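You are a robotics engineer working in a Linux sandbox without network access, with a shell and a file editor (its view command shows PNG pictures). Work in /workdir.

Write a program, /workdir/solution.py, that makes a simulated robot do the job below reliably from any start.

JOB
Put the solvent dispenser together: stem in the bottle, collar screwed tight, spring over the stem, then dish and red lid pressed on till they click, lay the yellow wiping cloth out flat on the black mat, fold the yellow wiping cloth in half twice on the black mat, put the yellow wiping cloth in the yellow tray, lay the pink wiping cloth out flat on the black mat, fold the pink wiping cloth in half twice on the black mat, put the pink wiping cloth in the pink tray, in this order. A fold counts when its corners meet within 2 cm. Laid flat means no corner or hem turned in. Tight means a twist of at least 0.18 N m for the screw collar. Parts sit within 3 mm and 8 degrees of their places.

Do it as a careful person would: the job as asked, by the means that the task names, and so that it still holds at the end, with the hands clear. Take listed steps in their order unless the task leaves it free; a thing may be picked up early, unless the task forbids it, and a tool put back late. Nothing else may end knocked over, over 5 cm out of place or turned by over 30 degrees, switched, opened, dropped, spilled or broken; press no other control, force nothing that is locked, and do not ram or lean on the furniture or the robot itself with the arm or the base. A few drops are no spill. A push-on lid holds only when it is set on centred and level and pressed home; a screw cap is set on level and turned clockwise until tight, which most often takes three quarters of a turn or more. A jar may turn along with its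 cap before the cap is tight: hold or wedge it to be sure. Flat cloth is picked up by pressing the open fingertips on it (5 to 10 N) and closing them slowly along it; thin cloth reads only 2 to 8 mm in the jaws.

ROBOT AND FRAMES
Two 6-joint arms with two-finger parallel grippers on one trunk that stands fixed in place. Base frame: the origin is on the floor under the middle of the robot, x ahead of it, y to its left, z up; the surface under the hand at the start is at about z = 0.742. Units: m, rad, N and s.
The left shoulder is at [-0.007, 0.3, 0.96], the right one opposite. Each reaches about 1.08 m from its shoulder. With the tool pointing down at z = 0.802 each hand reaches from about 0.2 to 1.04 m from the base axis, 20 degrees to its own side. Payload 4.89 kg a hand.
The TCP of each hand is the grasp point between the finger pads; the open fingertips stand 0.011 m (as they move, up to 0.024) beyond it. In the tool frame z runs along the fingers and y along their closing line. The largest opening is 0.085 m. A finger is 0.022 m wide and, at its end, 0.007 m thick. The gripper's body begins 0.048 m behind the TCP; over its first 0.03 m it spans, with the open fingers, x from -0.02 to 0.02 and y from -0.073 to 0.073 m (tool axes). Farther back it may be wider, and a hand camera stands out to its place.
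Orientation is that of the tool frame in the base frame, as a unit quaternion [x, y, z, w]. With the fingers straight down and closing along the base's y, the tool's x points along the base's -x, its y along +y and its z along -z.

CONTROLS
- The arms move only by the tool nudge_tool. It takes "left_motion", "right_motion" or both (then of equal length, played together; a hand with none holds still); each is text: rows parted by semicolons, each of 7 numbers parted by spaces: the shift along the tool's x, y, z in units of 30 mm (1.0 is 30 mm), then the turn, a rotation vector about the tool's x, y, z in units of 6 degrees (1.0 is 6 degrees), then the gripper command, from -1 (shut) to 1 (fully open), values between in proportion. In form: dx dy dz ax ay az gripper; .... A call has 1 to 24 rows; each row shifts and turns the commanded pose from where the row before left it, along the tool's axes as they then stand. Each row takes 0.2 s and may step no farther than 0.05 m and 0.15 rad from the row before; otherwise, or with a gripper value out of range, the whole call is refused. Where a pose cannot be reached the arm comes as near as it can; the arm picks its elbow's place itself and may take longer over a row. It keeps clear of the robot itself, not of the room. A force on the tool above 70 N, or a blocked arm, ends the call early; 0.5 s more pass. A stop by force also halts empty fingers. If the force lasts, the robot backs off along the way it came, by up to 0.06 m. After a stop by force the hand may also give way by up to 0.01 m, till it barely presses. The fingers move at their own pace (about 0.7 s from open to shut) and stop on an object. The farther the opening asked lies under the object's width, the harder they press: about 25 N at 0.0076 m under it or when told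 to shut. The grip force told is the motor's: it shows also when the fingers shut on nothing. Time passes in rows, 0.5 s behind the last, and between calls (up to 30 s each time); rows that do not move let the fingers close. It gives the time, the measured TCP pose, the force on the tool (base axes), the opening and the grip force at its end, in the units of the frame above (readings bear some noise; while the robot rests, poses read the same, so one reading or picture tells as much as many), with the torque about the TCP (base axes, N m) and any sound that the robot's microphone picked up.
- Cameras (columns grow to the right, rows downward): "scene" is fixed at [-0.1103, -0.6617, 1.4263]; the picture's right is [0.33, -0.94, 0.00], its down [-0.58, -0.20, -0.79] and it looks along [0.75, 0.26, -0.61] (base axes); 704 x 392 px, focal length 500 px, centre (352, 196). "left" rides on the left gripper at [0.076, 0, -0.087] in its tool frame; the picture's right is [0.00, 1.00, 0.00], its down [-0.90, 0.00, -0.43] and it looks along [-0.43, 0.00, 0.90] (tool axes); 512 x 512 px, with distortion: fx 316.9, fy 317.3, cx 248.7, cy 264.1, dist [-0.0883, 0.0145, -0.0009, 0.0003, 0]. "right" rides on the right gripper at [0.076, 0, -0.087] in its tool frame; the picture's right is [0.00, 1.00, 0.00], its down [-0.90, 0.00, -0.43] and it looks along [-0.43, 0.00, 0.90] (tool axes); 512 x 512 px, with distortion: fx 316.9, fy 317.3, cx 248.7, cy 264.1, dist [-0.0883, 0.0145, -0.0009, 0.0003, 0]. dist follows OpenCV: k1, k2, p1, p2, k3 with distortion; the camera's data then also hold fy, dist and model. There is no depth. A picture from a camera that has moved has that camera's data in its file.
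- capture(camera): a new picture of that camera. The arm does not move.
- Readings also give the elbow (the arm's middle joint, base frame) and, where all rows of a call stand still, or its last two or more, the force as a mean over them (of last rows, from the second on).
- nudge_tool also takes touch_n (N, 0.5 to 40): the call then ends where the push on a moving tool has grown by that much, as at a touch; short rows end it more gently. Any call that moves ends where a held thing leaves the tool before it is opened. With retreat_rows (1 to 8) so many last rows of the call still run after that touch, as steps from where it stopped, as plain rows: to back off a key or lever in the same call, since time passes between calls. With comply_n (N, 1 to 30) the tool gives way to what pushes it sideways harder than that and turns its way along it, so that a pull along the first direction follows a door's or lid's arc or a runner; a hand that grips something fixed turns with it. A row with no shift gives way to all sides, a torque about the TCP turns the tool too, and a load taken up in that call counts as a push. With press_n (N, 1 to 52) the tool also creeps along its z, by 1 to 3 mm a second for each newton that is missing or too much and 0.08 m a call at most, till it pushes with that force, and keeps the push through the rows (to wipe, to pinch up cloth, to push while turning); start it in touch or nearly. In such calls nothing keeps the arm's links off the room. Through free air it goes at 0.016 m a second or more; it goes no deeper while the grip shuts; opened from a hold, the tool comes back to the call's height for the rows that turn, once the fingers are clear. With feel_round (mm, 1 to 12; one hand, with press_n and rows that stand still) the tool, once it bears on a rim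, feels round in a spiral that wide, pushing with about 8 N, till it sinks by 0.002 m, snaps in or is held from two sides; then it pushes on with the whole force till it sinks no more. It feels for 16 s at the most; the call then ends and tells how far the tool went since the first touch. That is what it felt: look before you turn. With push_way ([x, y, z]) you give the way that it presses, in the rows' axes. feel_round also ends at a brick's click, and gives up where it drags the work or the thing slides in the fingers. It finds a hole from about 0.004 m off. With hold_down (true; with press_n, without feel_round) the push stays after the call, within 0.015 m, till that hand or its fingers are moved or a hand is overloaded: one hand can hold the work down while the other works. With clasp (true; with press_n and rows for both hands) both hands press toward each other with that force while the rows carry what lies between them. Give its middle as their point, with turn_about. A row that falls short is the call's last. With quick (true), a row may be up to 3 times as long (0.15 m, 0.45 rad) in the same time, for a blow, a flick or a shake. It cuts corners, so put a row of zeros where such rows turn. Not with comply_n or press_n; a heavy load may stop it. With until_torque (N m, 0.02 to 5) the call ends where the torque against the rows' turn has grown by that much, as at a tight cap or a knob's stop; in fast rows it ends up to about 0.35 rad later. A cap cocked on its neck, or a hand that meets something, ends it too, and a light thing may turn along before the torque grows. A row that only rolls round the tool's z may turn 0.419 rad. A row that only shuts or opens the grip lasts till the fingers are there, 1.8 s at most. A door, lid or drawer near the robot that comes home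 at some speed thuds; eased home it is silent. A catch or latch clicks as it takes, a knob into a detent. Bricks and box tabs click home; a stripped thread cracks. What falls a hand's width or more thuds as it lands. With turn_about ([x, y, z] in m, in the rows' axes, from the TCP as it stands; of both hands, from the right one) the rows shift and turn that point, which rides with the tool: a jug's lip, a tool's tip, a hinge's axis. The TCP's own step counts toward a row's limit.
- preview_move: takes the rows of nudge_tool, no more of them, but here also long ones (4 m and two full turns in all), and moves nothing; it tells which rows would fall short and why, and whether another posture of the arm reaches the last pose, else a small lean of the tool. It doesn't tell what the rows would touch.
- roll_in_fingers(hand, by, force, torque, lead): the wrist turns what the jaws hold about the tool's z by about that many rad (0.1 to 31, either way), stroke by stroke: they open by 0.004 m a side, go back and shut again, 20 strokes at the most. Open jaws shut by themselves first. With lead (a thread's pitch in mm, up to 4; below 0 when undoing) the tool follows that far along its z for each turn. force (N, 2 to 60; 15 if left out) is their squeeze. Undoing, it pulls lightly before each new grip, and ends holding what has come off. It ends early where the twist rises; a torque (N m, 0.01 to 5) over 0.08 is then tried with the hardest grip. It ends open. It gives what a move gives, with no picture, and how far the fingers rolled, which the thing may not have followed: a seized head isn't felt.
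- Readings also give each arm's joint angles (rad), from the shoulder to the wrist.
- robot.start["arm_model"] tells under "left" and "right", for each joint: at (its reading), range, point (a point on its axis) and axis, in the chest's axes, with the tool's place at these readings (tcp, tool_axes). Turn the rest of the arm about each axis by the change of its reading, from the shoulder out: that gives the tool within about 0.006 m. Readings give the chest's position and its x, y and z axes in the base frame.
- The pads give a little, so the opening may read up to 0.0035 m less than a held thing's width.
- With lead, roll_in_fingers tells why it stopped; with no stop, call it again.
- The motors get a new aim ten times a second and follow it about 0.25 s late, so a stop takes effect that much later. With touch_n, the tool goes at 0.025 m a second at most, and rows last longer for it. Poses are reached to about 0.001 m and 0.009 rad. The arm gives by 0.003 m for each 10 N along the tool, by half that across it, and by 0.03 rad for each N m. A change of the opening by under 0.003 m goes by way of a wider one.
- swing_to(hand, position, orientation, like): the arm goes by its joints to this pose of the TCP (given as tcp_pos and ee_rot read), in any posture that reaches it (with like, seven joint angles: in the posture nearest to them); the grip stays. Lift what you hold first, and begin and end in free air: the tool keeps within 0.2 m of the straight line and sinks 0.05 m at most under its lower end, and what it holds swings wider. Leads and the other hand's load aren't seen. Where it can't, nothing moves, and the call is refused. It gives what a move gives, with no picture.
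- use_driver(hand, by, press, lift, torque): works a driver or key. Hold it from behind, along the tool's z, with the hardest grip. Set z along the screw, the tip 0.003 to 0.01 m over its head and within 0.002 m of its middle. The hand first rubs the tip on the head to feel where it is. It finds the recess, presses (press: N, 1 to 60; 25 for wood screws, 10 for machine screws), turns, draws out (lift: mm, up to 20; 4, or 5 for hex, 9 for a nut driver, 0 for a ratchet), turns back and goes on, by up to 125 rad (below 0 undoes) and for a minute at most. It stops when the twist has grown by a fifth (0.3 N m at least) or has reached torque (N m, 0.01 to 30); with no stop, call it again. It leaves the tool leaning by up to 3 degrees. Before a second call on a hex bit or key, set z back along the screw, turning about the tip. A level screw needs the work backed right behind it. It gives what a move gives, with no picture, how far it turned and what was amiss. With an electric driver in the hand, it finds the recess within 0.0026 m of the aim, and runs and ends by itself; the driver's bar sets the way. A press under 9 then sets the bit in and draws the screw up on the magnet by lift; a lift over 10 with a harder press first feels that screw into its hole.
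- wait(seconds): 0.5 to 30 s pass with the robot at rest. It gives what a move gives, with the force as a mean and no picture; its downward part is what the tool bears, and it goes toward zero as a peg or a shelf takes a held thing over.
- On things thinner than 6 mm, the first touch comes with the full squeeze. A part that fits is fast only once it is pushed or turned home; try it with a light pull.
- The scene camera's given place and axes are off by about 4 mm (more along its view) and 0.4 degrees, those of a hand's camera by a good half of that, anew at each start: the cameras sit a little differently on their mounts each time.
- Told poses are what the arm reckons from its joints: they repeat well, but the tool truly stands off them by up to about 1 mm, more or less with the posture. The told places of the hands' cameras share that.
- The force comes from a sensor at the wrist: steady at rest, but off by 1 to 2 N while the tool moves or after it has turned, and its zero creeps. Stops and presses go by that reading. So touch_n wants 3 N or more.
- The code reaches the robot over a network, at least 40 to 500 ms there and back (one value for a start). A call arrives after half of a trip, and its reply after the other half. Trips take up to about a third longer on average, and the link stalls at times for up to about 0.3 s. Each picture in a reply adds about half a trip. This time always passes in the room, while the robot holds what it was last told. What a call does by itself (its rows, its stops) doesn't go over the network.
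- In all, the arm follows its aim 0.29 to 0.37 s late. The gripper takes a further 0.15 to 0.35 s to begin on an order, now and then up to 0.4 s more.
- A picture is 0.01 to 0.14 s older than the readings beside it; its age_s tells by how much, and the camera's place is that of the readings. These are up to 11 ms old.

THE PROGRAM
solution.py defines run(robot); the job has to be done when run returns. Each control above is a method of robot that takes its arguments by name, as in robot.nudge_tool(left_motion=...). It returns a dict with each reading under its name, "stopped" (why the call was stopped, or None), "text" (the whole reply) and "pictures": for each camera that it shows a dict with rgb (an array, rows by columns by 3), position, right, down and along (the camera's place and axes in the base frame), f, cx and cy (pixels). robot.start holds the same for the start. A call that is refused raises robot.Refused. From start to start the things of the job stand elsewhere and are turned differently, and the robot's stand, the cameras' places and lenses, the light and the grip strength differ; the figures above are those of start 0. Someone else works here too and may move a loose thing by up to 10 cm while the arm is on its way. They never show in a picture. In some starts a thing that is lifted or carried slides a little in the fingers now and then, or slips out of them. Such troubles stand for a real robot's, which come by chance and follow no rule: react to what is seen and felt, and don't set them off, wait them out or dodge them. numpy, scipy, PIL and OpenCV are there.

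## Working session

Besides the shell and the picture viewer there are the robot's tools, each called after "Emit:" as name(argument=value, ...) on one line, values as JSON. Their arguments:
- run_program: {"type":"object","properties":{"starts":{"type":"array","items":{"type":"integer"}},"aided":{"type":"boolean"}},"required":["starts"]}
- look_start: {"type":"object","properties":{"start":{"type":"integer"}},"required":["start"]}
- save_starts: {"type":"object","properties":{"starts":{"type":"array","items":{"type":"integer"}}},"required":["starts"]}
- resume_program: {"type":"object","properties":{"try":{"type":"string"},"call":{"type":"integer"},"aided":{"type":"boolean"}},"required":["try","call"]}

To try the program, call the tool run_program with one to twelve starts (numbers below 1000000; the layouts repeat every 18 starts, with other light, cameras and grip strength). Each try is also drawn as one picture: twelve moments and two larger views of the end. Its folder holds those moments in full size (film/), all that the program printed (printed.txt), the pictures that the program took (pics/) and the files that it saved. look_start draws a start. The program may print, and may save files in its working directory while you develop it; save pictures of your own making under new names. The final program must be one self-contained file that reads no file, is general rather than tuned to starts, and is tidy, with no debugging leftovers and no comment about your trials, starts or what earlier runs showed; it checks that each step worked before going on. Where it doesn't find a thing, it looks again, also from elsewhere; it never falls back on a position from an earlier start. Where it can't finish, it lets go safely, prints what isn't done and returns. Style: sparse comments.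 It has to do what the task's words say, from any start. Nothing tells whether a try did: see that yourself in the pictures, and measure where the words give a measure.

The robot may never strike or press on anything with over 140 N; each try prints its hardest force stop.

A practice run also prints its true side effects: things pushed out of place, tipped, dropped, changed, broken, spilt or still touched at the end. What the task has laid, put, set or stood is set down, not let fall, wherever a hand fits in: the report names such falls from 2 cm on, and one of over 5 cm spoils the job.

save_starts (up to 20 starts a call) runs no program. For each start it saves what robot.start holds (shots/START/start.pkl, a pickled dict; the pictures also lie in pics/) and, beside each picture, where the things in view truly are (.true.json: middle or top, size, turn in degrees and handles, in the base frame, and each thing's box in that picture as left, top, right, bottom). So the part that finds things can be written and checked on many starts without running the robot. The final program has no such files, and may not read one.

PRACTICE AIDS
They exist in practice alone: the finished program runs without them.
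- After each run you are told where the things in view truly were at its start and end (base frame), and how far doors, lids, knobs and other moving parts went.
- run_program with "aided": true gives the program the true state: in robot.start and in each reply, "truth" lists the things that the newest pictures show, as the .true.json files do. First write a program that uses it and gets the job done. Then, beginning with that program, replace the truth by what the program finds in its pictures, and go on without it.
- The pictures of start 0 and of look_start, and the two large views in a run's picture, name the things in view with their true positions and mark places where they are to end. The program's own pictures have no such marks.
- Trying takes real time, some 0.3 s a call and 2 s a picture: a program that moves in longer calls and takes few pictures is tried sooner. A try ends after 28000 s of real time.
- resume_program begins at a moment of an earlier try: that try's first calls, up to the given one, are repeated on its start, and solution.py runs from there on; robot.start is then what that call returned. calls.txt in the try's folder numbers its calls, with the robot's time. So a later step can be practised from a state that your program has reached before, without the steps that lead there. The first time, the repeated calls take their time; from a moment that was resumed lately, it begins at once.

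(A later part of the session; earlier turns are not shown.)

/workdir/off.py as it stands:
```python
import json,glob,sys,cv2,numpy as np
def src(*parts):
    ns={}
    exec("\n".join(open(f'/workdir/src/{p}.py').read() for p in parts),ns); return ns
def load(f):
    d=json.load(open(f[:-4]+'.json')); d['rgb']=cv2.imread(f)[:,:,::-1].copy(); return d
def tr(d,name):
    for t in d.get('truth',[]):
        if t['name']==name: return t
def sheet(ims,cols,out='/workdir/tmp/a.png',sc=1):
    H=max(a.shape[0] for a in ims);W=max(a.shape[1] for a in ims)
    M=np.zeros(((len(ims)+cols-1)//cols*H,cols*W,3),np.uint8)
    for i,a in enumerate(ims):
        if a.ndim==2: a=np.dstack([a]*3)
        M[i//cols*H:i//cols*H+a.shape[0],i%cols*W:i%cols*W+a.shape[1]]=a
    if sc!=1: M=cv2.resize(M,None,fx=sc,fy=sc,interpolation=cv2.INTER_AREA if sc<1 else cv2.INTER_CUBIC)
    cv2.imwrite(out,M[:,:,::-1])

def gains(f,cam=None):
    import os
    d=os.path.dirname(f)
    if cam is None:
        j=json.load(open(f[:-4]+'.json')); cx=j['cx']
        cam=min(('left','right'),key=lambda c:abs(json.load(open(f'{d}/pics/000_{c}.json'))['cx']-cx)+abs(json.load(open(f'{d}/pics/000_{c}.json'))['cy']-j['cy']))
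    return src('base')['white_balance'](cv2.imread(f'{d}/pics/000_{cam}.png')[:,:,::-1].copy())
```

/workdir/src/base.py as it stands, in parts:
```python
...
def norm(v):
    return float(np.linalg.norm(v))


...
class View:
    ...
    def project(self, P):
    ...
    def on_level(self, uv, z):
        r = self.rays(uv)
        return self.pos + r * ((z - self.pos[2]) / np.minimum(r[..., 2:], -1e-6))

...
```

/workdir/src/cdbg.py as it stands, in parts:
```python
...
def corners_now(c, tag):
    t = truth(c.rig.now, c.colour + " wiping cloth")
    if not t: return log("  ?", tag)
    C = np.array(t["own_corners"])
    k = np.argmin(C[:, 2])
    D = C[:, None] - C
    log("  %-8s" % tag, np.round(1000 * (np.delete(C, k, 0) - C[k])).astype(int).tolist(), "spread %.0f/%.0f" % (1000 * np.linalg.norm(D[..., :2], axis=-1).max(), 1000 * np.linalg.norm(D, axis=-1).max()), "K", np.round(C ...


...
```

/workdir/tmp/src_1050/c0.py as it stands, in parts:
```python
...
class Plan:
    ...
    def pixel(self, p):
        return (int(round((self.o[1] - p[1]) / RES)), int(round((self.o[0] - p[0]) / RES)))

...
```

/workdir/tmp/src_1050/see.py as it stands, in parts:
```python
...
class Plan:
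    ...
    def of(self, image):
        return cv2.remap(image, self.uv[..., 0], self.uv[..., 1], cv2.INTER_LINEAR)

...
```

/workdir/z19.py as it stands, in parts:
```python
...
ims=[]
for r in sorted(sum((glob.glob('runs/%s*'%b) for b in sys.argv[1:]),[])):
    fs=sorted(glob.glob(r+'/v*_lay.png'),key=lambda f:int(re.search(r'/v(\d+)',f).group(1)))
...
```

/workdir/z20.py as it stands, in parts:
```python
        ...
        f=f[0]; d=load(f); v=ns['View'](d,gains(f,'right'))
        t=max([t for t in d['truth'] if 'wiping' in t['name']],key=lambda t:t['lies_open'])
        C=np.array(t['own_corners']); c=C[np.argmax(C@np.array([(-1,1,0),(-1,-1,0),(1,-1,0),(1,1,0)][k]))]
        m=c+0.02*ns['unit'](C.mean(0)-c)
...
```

View /workdir/tmp/a.png

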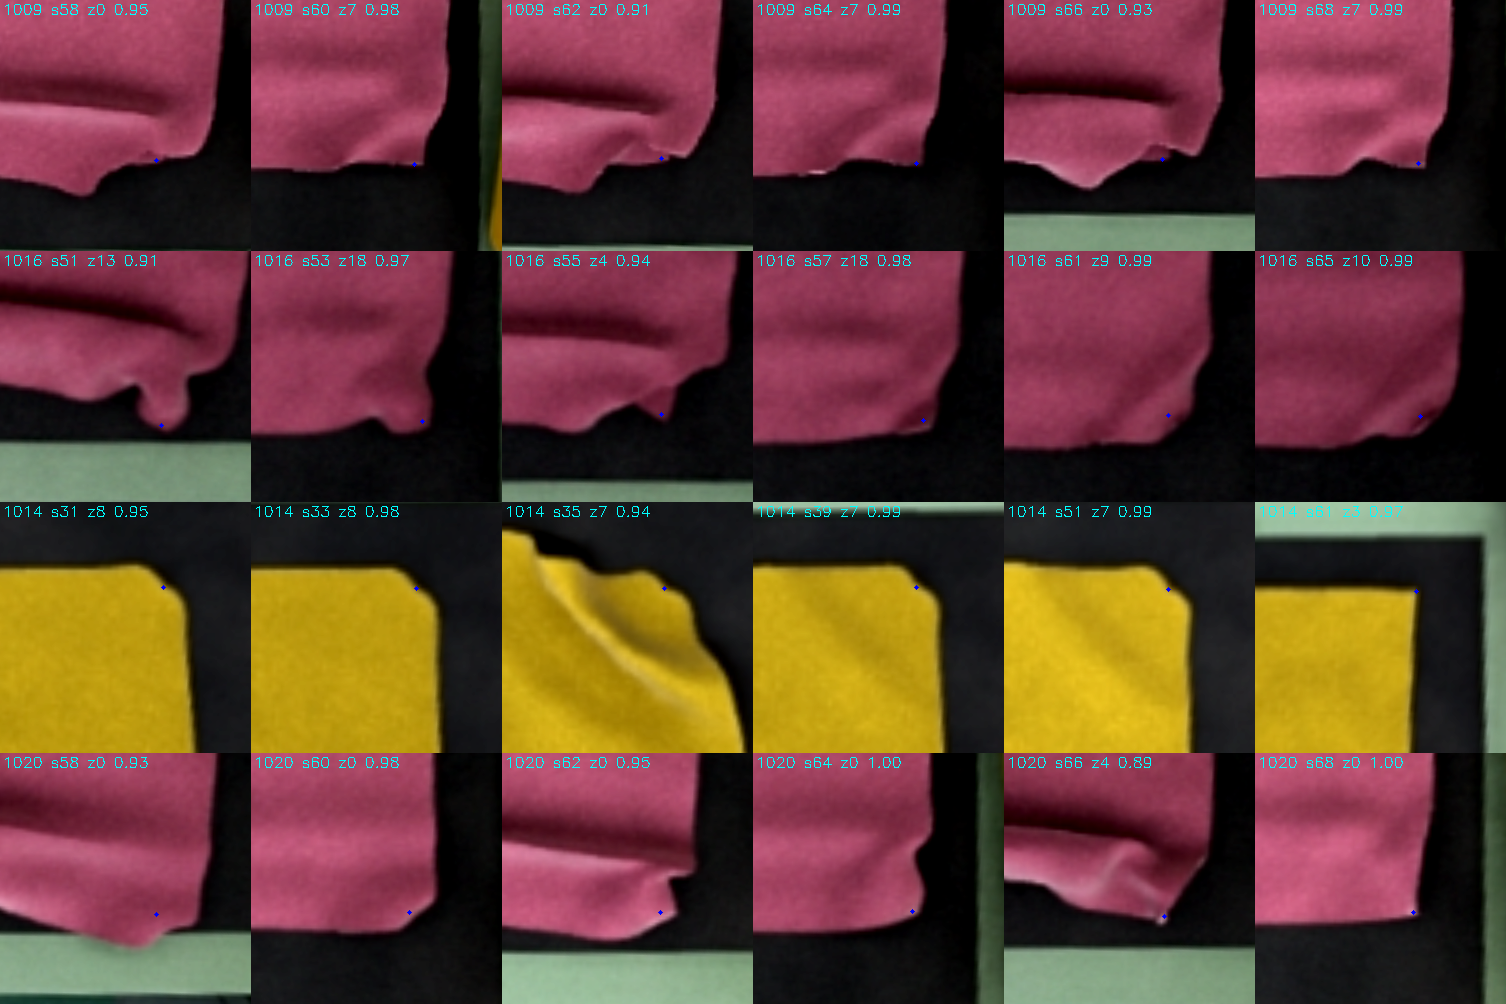

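```bash
cd /workdir; cat > z21.py <<'E'
from off import *
import re,os
ns=src('base','see','csee','rig','dbg')
ims=[]
for r in sorted(sum((glob.glob('runs/%s*'%b) for b in sys.argv[1:]),[])):
    fs=sorted(glob.glob(r+'/s*_*.png'),key=lambda f:int(re.search(r'/s(\d+)_',f).group(1)))
    flat=None; g=gains(fs[0],'right') if fs else 1
    for f in fs:
        tag=f.split('_')[-1][:-4]
        if tag not in('lay','fold1','mid','fold2','mattop','end','traytop'): continue
        d=json.load(open(f[:-4]+'.json')); ts=[t for t in d['truth'] if 'wiping' in t['name']]
        if tag=='lay':
            ts=[t for t in ts if t['lies_open']>.9]
            if ts:
                name=ts[0]['name']; C=np.array(ts[0]['own_corners'])
                order=[int(np.argmax(C@np.array(k))) for k in ((-1,1,0),(1,1,0),(1,-1,0),(-1,-1,0))]
            continue
        t=[t for t in ts if t['name']==name]
        if not t: continue
        C=np.array(t[0]['own_corners'])[order]*1000
        if tag=='fold1': print(r[-4:],name[:4],'blue:',['L1','L2','L3','L4'][order.index(1)],['L1','L2','L3','L4'][order.index(3)]); print('   fold1 L2-L1',np.round(C[1]-C[0]),'L4-L3',np.round(C[3]-C[2]))
        elif tag=='mid': print('   mid   L4-L3',np.round(C[3]-C[2]))
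        else:
            D=C[:,None]-C
            if tag!='traytop': print('  ',tag.ljust(6),np.round(C[1:]-C[0]).astype(int).tolist(),'spread %.0f'%np.linalg.norm(D[...,:2],axis=-1).max())
            if tag in('fold2','end'):
                v=ns['View'](load(f),g); pl=ns['Plan'](v,C[0]/1000+np.array([-.06,-.06,0]),0.095,0.75,0.0007); im=pl.of(v.rgb).astype(float); im=np.clip((im-30)*1.4,0,255).astype(np.uint8)
                for c,col in zip(C/1000,((255,255,255),(0,255,0),(0,0,255),(255,0,0))): cv2.circle(im,tuple(int(x) for x in pl.pixel(v.on_level(v.project(c),.75))),2,col,-1)
                cv2.putText(im,'%s %s %.0f'%(r[-4:],tag,np.linalg.norm(D[...,:2],axis=-1).max()),(2,265),0,.5,(0,255,255),1); ims.append(im)
sheet(ims,6)
E
python3 z21.py 032
```

```text
1009 yell blue: L1 L3
   fold1 L2-L1 [3. 4. 1.] L4-L3 [-4. -5.  0.]
   mid   L4-L3 [2. 5. 0.]
   fold2  [[6, -4, 2], [-2, 16, 11], [-3, 3, 15]] spread 22
   mattop [[6, -4, 2], [-2, 16, 11], [-3, 3, 15]] spread 22
   end    [[3, -1, 1], [-5, 12, 12], [-5, -2, 11]] spread 15
1010 yell blue: L1 L3
   fold1 L2-L1 [3. 6. 3.] L4-L3 [ -7. -10.  -1.]
   mid   L4-L3 [-6. 12.  5.]
   fold2  [[3, 4, 2], [-5, 10, 4], [-35, -13, 36]] spread 42
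   mattop [[3, 4, 2], [-5, 10, 4], [-35, -13, 36]] spread 42
   end    [[2, 2, 2], [-5, 8, 3], [-6, -8, 12]] spread 16
1010 pink blue: L2 L4
   fold1 L2-L1 [ 5. -4.  2.] L4-L3 [-6.  5. -7.]
   mid   L4-L3 [-47. -24. -24.]
   fold2  [[6, -7, 2], [-3, 16, 4], [-84, -105, 24]] spread 146
1011 yell blue: L3 L1
   fold1 L2-L1 [1. 4. 1.] L4-L3 [-5. -9. -1.]
   mid   L4-L3 [-5.  0.  0.]
   fold2  [[8, -7, 0], [-1, 8, 17], [-2, 4, 14]] spread 17
   mattop [[8, -7, 0], [-1, 8, 17], [-2, 4, 14]] spread 17
   end    [[4, 2, 1], [-6, 4, 18], [-3, 1, 10]] spread 10
1014 yell blue: L4 L2
   fold1 L2-L1 [ 1. -8. -3.] L4-L3 [ 5.  9. -9.]
   mid   L4-L3 [  0. -88. -91.]
1014 yell blue: L4 L2
   fold1 L2-L1 [  6. -18.  -4.] L4-L3 [ 8. 47.  0.]
1016 yell blue: L1 L3
   fold1 L2-L1 [1. 6. 7.] L4-L3 [ -7. -10.  -6.]
   mid   L4-L3 [-11.  -2. -10.]
   fold2  [[1, 2, 2], [0, 22, 0], [-8, 20, 7]] spread 22
   mattop [[1, 2, 2], [0, 22, 0], [-8, 20, 7]] spread 22
   end    [[1, 3, 2], [6, 3, 2], [3, 2, 9]] spread 7
1017 yell blue: L4 L2
   fold1 L2-L1 [ 5. -4. -2.] L4-L3 [-17.   8.   5.]
   mid   L4-L3 [ 12. -65. -79.]
1017 yell blue: L4 L2
   fold1 L2-L1 [  9. -18.  -4.] L4-L3 [-16.  27.   0.]
1018 yell blue: L2 L4
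   fold1 L2-L1 [ 3. -3. 14.] L4-L3 [ 0.  2. -2.]
   mid   L4-L3 [-6. -1. -2.]
   fold2  [[5, -1, 3], [3, 4, 4], [1, -3, 6]] spread 7
   mattop [[5, -1, 3], [3, 4, 4], [1, -3, 6]] spread 7
   end    [[2, 2, 6], [0, 1, 7], [3, -14, 5]] spread 16
1018 pink blue: L1 L3
   fold1 L2-L1 [0. 9. 1.] L4-L3 [-8. -9. -5.]
   mid   L4-L3 [-12.   1. -13.]
   fold2  [[1, 6, 3], [2, 15, 2], [-4, 11, 15]] spread 15
   mattop [[1, 6, 3], [2, 15, 2], [-4, 11, 15]] spread 15
   end    [[0, 3, 2], [-1, 10, 2], [1, -1, 12]] spread 11
1019 yell blue: L1 L3
   fold1 L2-L1 [0. 5. 4.] L4-L3 [-8. -8.  0.]
   mid   L4-L3 [-11.  -1.   3.]
   fold2  [[1, 4, 3], [0, 6, 5], [-8, 2, 7]] spread 9
   mattop [[1, 4, 3], [0, 6, 5], [-8, 2, 7]] spread 9
   end    [[-1, 4, 2], [-1, 5, 4], [-3, -2, 5]] spread 7
1019 pink blue: L4 L2
   fold1 L2-L1 [  2. -12.   2.] L4-L3 [19. 13.  3.]
1019 pink blue: L2 L4
   fold1 L2-L1 [ 1. -1.  2.] L4-L3 [-24.   2.  11.]
   mid   L4-L3 [-24.  23.   0.]
   fold2  [[2, -4, 2], [-4, 17, 5], [-23, -3, 6]] spread 28
   mattop [[2, -4, 2], [-4, 17, 5], [-23, -3, 6]] spread 28
   end    [[1, -2, 3], [-6, 8, 12], [-22, -11, 6]] spread 25
1020 yell blue: L3 L1
   fold1 L2-L1 [3. 6. 2.] L4-L3 [-5. -5. -7.]
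   mid   L4-L3 [ -6. -23.  -4.]
   fold2  [[4, 3, 2], [-33, -17, 1], [-29, -15, 30]] spread 42
   mattop [[4, 3, 2], [-33, -17, 1], [-29, -15, 30]] spread 42
   end    [[5, -2, 0], [-12, -24, 13], [-15, -18, 22]] spread 28
1020 pink blue: L2 L4
   fold1 L2-L1 [ 3. -2.  1.] L4-L3 [-6.  5. -4.]
   mid   L4-L3 [-9.  2. -5.]
   fold2  [[3, -4, 1], [-3, 11, 2], [-9, 1, 6]] spread 16
   mattop [[3, -4, 1], [-3, 11, 2], [-9, 1, 6]] spread 16
   end    [[2, 0, 2], [-4, 6, 3], [-6, -11, 6]] spread 17
```

View /workdir/tmp/a.png

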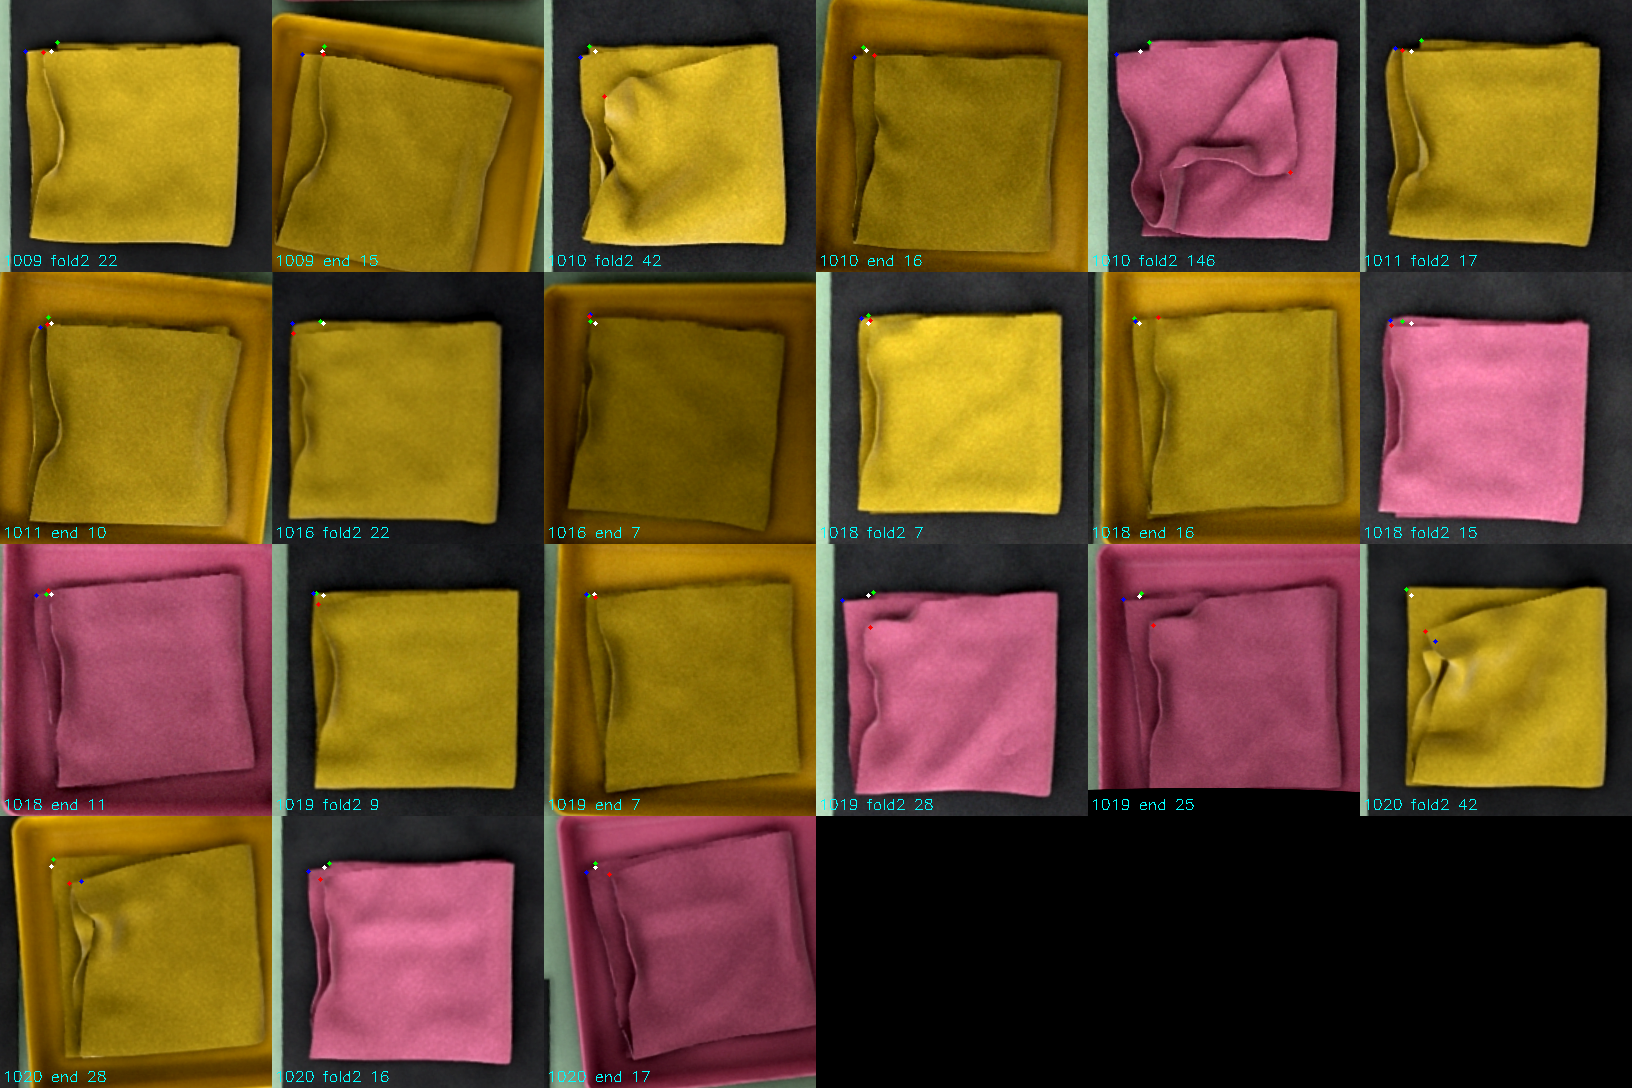

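```bash
cd /workdir && wc -l src/*.py && cat build.sh && cat src/base.py src/rig.py src/main.py
```

```text
   185 src/base.py
    88 src/c0.py
    72 src/cdbg.py
   483 src/cloth.py
   177 src/csee.py
    86 src/dbg.py
   416 src/disp.py
    30 src/main.py
     1 src/p.py
   141 src/rig.py
   237 src/see.py
    53 src/x1.py
    37 src/x10.py
   115 src/x11.py
    23 src/x12.py
    13 src/x13.py
    83 src/x14.py
   122 src/x2.py
   109 src/x3.py
     9 src/x4.py
    15 src/x5.py
    69 src/x6.py
   116 src/x7.py
    49 src/x8.py
    98 src/x9.py
  2827 total
#!/bin/bash
# usage: build.sh part1 part2 ...   (concatenates src/*.py into solution.py)
cd /workdir; : > solution.py; for p in "$@"; do cat src/$p.py >> solution.py; done; python3 -m py_compile solution.py && wc -l solution.py
import math

import cv2
import numpy as np
from scipy import ndimage
from scipy.optimize import least_squares
from scipy.spatial.transform import Rotation

TABLE_Z = 0.740
MAT_Z = 0.742
MAT_SIDE = 0.35
TABLE_TINT = np.array([0.86, 1.0, 0.865])
UP = np.array([0.0, 0.0, 1.0])
GAP_MAX = 0.085
GIVE = 0.0003
TIME_LIMIT = 2000
HANDS = ("left", "right")
FINGER_OUTLINE = ((0, 450), (140, 450), (95, 345), (95, 295), (145, 295), (265, 385), (265, 515), (0, 515))


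class Trouble(Exception):
    """A step did not work."""


def vec(*v):
    return np.array(v, float)


def unit(v):
    v = np.asarray(v, float)
    return v / (np.linalg.norm(v) + 1e-12)


def norm(v):
    return float(np.linalg.norm(v))


def at(p, z):
    return vec(p[0], p[1], z)


def heading(a):
    return vec(math.cos(a), math.sin(a), 0.0)


def bearing(v):
    return math.atan2(v[1], v[0])


def wrap(a):
    return (a + math.pi) % (2 * math.pi) - math.pi


def turn(rv):
    return Rotation.from_rotvec(rv).as_matrix()


def rotvec(R):
    return Rotation.from_matrix(R).as_rotvec()


def down(yaw=0.0, pitch=0.0, roll=0.0):
    """Tool orientation: fingers down, the camera looking along yaw; pitch lifts the fingers that way."""
    return turn(UP * yaw) @ turn(vec(0, -pitch, 0)) @ turn(vec(roll, 0, 0)) @ np.diag([-1.0, 1.0, -1.0])


def angles(R):
    """The yaw, pitch and roll from which down() makes R."""
    M = R @ np.diag([-1.0, 1.0, -1.0])
    return vec(math.atan2(M[1, 0], M[0, 0]), math.asin(np.clip(M[2, 0], -1, 1)), math.atan2(M[2, 1], M[2, 2]))


def tip_length(opening):
    """How far the fingertips stand beyond the TCP."""
    return float(np.interp(opening, (0, 0.02, 0.04, 0.06, 0.085), (0.0237, 0.0237, 0.022, 0.0185, 0.0105)))


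def lean(R, toward, angle):
    """R, tipped so that the fingers point by angle toward a level direction."""
    return turn(np.cross(-UP, unit(at(toward, 0))) * angle) @ R


def hand_points(opening):
    """Points on the fingers, the gripper's body and the camera, in the tool frame."""
    tip = tip_length(opening)
    out = []
    for back in np.arange(0, 0.075, 0.008):
        outer = np.interp(back, (0.015, 0.06), (opening / 2 + 0.008, 0.05 + 0.27 * opening))
        out += [(x, side * y, tip - back) for x in (-0.013, 0, 0.013) for side in (-1, 1) for y in (opening / 2, outer)]
    out += [(x, y, -0.048) for x in (-0.02, 0.02) for y in np.linspace(-0.065, 0.065, 9)]
    for a in np.arange(12) * math.pi / 6:
        out += [(0.042 * math.cos(a), 0.042 * math.sin(a), -0.075)]
        out += [(0.076 + r * math.cos(a), r * math.sin(a), -0.075) for r in (0.012, 0.028)]
    return np.array(out)


class Kinematics:
    """Forward and inverse kinematics of one arm."""

    def __init__(self, model, chest):
        keep = [i for i, a in enumerate(model["axis"]) if norm(a) > 0.5]
        self.keep = keep
        self.home = np.array(model["at"])[keep]
        self.range = np.array(model["range"])[keep]
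        self.point = np.array(model["point"])[keep] + chest
        self.axis = np.array([unit(model["axis"][i]) for i in keep])
        self.tcp = np.array(model["tcp"]) + chest
        self.tool = Rotation.from_matrix(np.array(model["tool_axes"]).T).as_matrix()
        self.spin = -np.sign(self.axis[-1] @ self.tool[:, 2])

    def forward(self, q):
        R, t = np.eye(3), np.zeros(3)
        points, axes = [], []
        for p, a, d in zip(self.point, self.axis, q - self.home):
            points.append(R @ p + t)
            axes.append(R @ a)
            J = cv2.Rodrigues(a * d)[0]
            t = t + R @ (p - J @ p)
            R = R @ J
        return R @ self.tcp + t, R @ self.tool, np.array(points), np.array(axes)

    def inverse(self, p, R, q):
        """The joint angles for a pose, followed from q; None if they are out of reach or range."""
        q = np.array(q, float)
        for _ in range(60):
            pc, Rc, points, axes = self.forward(q)
            e = np.r_[p - pc, 0.3 * cv2.Rodrigues(R @ Rc.T)[0].ravel()]
            if norm(e) < 3e-4:
                inside = (q > self.range[:, 0] + 0.04) & (q < self.range[:, 1] - 0.04)
                return q if inside.all() else None
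            J = np.vstack([np.cross(axes, pc - points).T, 0.3 * axes.T])
            dq = np.linalg.solve(J.T @ J + 1e-4 * np.eye(6), J.T @ e)
            q += dq * min(1.0, 0.35 / np.abs(dq).max())
            q[2] = max(q[2], 0.02)
        return None


def white_balance(rgb):
    """Colour gains from a picture taken straight down: roughly by the gripper's grey body, then by the table."""
    body = rgb[492:510, 190:320].mean((0, 1)) + 0.5
    gains = body[1] / body
    smooth = cv2.blur(rgb, (5, 5)) * gains + 0.5
    tint = smooth / smooth[..., 1:2]
    table = (np.abs(tint - TABLE_TINT).max(-1) < 0.1) & (smooth[..., 1] > 110)
    return gains * TABLE_TINT / np.median(tint[table], 0) if table.mean() > 0.02 else gains


class View:
    """One picture with its camera."""

    def __init__(self, data, gains=1.0):
        self.rgb = np.clip(data["rgb"] * gains, 0, 255).astype(np.uint8)
        self.K = np.array([[data["f"], 0, data["cx"]], [0, data.get("fy", data["f"]), data["cy"]], [0, 0, 1.0]])
        self.dist = np.array(data.get("dist", np.zeros(5)), float)
        self.pos = np.array(data["position"], float)
        self.R = Rotation.from_matrix(np.array([data["right"], data["down"], data["along"]]).T).as_matrix()
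        self.shades = Shades(self.rgb)
        self.free = np.ones(self.rgb.shape[:2], np.float32)
        for side in (1, -1):
            cv2.fillPoly(self.free, [np.array([(252 + side * u, v) for u, v in FINGER_OUTLINE])], 0)

    def project(self, P):
        P = np.asarray(P, float)
        c = (P - self.pos) @ self.R
        z = np.maximum(c[..., 2], 1e-3)
        x, y = np.clip(c[..., 0] / z, -2, 2), np.clip(c[..., 1] / z, -2, 2)
        k1, k2, p1, p2, k3 = self.dist
        r2 = x * x + y * y
        s = 1 + r2 * (k1 + r2 * (k2 + r2 * k3))
        u = x * s + 2 * p1 * x * y + p2 * (r2 + 2 * x * x)
        v = y * s + p1 * (r2 + 2 * y * y) + 2 * p2 * x * y
        return np.stack([self.K[0, 0] * u + self.K[0, 2], self.K[1, 1] * v + self.K[1, 2]], -1)

    def rays(self, uv):
        uv = np.asarray(uv, float)
        n = cv2.undistortPointsIter(uv.reshape(-1, 1, 2), self.K, self.dist, None, None, (3, 15, 1e-8)).reshape(-1, 2)
        return (np.c_[n, np.ones(len(n))] @ self.R.T).reshape(uv.shape[:-1] + (3,))

    def on_level(self, uv, z):
        r = self.rays(uv)
        return self.pos + r * ((z - self.pos[2]) / np.minimum(r[..., 2:], -1e-6))

    def sample(self, image, P, how=cv2.INTER_LINEAR):
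        uv = self.project(P).astype(np.float32)
        return cv2.remap(image, uv[..., 0], uv[..., 1], how)


class Rig:
    """Moves the arms along paths given in the base frame and takes the pictures."""

    def __init__(self, robot):
        self.robot = robot
        self.now = robot.start
        chest = np.array(robot.start["chest position"])
        self.kin = {h: Kinematics(robot.start["arm_model"][h], chest) for h in HANDS}
        self.opening = {h: self.gap(h) for h in HANDS}
        self.bias = {h: np.zeros(3) for h in HANDS}
        self.gains = {h: white_balance(robot.start["pictures"][h]["rgb"]) for h in HANDS}
        self.pushing = {h: 0 for h in HANDS}
        self.snaps = self.bumps = 0
        self.short = False
        self.wall = math.inf
        self.seed = {h: self.joints(h) for h in HANDS}
        for h in HANDS:
            middle = self.kin[h].inverse(vec(0.62, 0.25 if h == "left" else -0.35, 0.95), down(), self.seed[h])
            self.seed[h] = self.seed[h] if middle is None else middle

    def pose(self, hand):
        return np.array(self.now[hand + "_tcp_pos"]), Rotation.from_quat(self.now[hand + "_ee_rot"]).as_matrix()

    def gap(self, hand):
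        return self.now[hand + "_finger_gap"]

    def force(self, hand):
        return np.array(self.now[hand + "_ft_force"])

    def joints(self, hand):
        return np.array(self.now[hand + "_joint angles"])[self.kin[hand].keep]

    def twist(self, hand):
        return self.now[hand + "_torque"][2]

    def call(self, name, **args):
        try:
            self.now = getattr(self.robot, name)(**args)
        except self.robot.Refused as why:
            raise Trouble("a move was refused: %s" % why)
        self.snaps += "snap" in self.now["text"]
        self.short = "out of reach" in self.now["text"]
        self.bumps += "passed its limit" in (self.now["stopped"] or "")
        if self.bumps > 2:
            self.bumps = 0
            raise Trouble("the arm keeps running into something")
        return self.now

    def check_time(self):
        if self.now["time_s"] > TIME_LIMIT:
            raise Trouble("there were too many attempts")

    def look(self, hand):
        shot = self.robot.capture(camera=hand)
        self.shot = shot  #D
        view = View(shot["pictures"][hand], self.gains[hand])
        view.pos -= self.pose(hand)[1] @ self.bias[hand]
        return view

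    def reaches(self, hand, p, R, opening=GAP_MAX):
        foremost = max((hand_points(opening) @ R[0]).max(), 0.058 - 0.12 * R[0, 2], 0.058 - 0.36 * R[0, 2])
        if p[0] + foremost > self.wall - 0.004:
            return False
        kin = self.kin[hand]
        yaw, pitch, roll = angles(R)
        q = kin.inverse(p, R, self.seed[hand] + vec(0, 0, 0, 0, 0, kin.spin * yaw))
        return q is not None and q[2] > 0.25

    def leaning(self, hand, p, R, opening=GAP_MAX):
        """The pose, leant outward as far as the arm needs to reach it and to stay off the wall."""
        for angle in np.radians(np.arange(0, 60, 3)):
            leant = lean(R, p - self.kin[hand].point[0], angle)
            if self.reaches(hand, p, leant, opening):
                return p, leant
        raise Trouble("a place is out of reach")

    def rows(self, hand, poses):
        p, R = self.pose(hand)
        out = []
        for p1, R1, opening in poses:
            grip = np.clip(2 * opening / GAP_MAX - 1, -1, 1)
            row = np.r_[R.T @ (p1 - p) / 0.03, rotvec(R.T @ R1) / math.radians(6), grip]
            out.append(" ".join("%.4f" % v for v in row))
            p, R = p1, R1
        return out

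    def play(self, paths, step=0.045, swing=0.135, spin=0.4, **options):
        """paths: for each hand, equally many waypoints (position, orientation[, opening]), played together."""
        poses = {h: [] for h in paths}
        last = {h: (self.pose(h)[0], angles(self.pose(h)[1])) for h in paths}
        for marks in zip(*paths.values()):
            goals = {h: (m[0], angles(m[1])) for h, m in zip(paths, marks)}
            count = 1
            for h, (p, e) in goals.items():
                d = np.abs(e - last[h][1])
                way = norm(p - last[h][0])
                most = spin if way + d[1] + d[2] + abs(e[1]) + abs(e[2]) < 1e-6 else swing
                count = max(count, math.ceil(way / step), math.ceil(math.hypot(d[0] + d[2], d[1]) / most))
            for h, m in zip(paths, marks):
                (p0, e0), (p1, e1) = last[h], goals[h]
                if len(m) > 2:
                    self.opening[h] = m[2]
                poses[h] += [(p0 + t * (p1 - p0), down(*(e0 + t * (e1 - e0))), self.opening[h])
                             for t in np.arange(1, count + 1) / count]
            last = goals
        total = len(next(iter(poses.values())))
        size = math.ceil(total / math.ceil(total / 24))
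        rows = {h: self.rows(h, poses[h]) for h in paths}
        for i in range(0, total, size):
            self.call("nudge_tool", **{h + "_motion": ";".join(rows[h][i:i + size]) for h in paths}, **options)
            if self.now["stopped"] or self.short:
                break
        return self.now["stopped"]

    def move(self, hand, *marks, **options):
        return self.play({hand: marks}, **options)

    def grip(self, hand, opening):
        self.opening[hand] = opening
        self.call("nudge_tool", **{hand + "_motion": "0 0 0 0 0 0 %.4f" % np.clip(2 * opening / GAP_MAX - 1, -1, 1)})
        return self.gap(hand)

    def press(self, hand, force, rows=3, **options):
        p, R = self.pose(hand)
        self.pushing[hand] = force
        return self.move(hand, *[(p, R)] * rows, press_n=force, push_way=[float(v) for v in R.T @ -UP], **options)

    def roll(self, hand, angle, force):
        """Turns the tool clockwise round its own axis while it presses."""
        count = math.ceil(angle / 0.25)
        row = "0 0 0 0 0 %.4f -1" % (angle / count / math.radians(6))
        self.call("nudge_tool", **{hand + "_motion": ";".join([row] * count)}, press_n=force)

    def ease(self, hand):
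        """Takes the push of the last press off."""
        p, R = self.pose(hand)
        if self.pushing[hand]:
            self.move(hand, (p + UP * GIVE * self.pushing[hand], R))
        self.pushing[hand] = 0


def clear_hands(rig):
    """Opens the hands and takes them up and away from the work."""
    for hand in HANDS:
        p, R = rig.pose(hand)
        rig.grip(hand, min(GAP_MAX, rig.gap(hand) + 0.03))
        rig.move(hand, rig.leaning(hand, at(p, max(p[2], 0.96)), R, rig.gap(hand)), PARK[hand])


def run(robot):
    rig = Rig(robot)
    todo = ["the dispenser", "the yellow cloth", "the pink cloth"]
    try:
        dispenser = Dispenser(rig, find_the_mat(rig))
        log("mat", dispenser.mat)  #D
        dispenser.assemble()
        todo.pop(0)
        log("DISPENSER DONE", rig.now["time_s"])  #D
        for colour in ("yellow", "pink"):
            Cloth(rig, dispenser.mat, colour, dispenser.towers()).put_away()
            todo.pop(0)
            log("CLOTH DONE", colour, rig.now["time_s"])  #D
    except Trouble as why:
        print("Not done: %s, because %s." % (", ".join(todo), why))
        log("FAILED", why, rig.now["time_s"])  #D
    try:
        clear_hands(rig)
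    except Trouble as why:
        print("The hands are not clear, because %s." % why)
```

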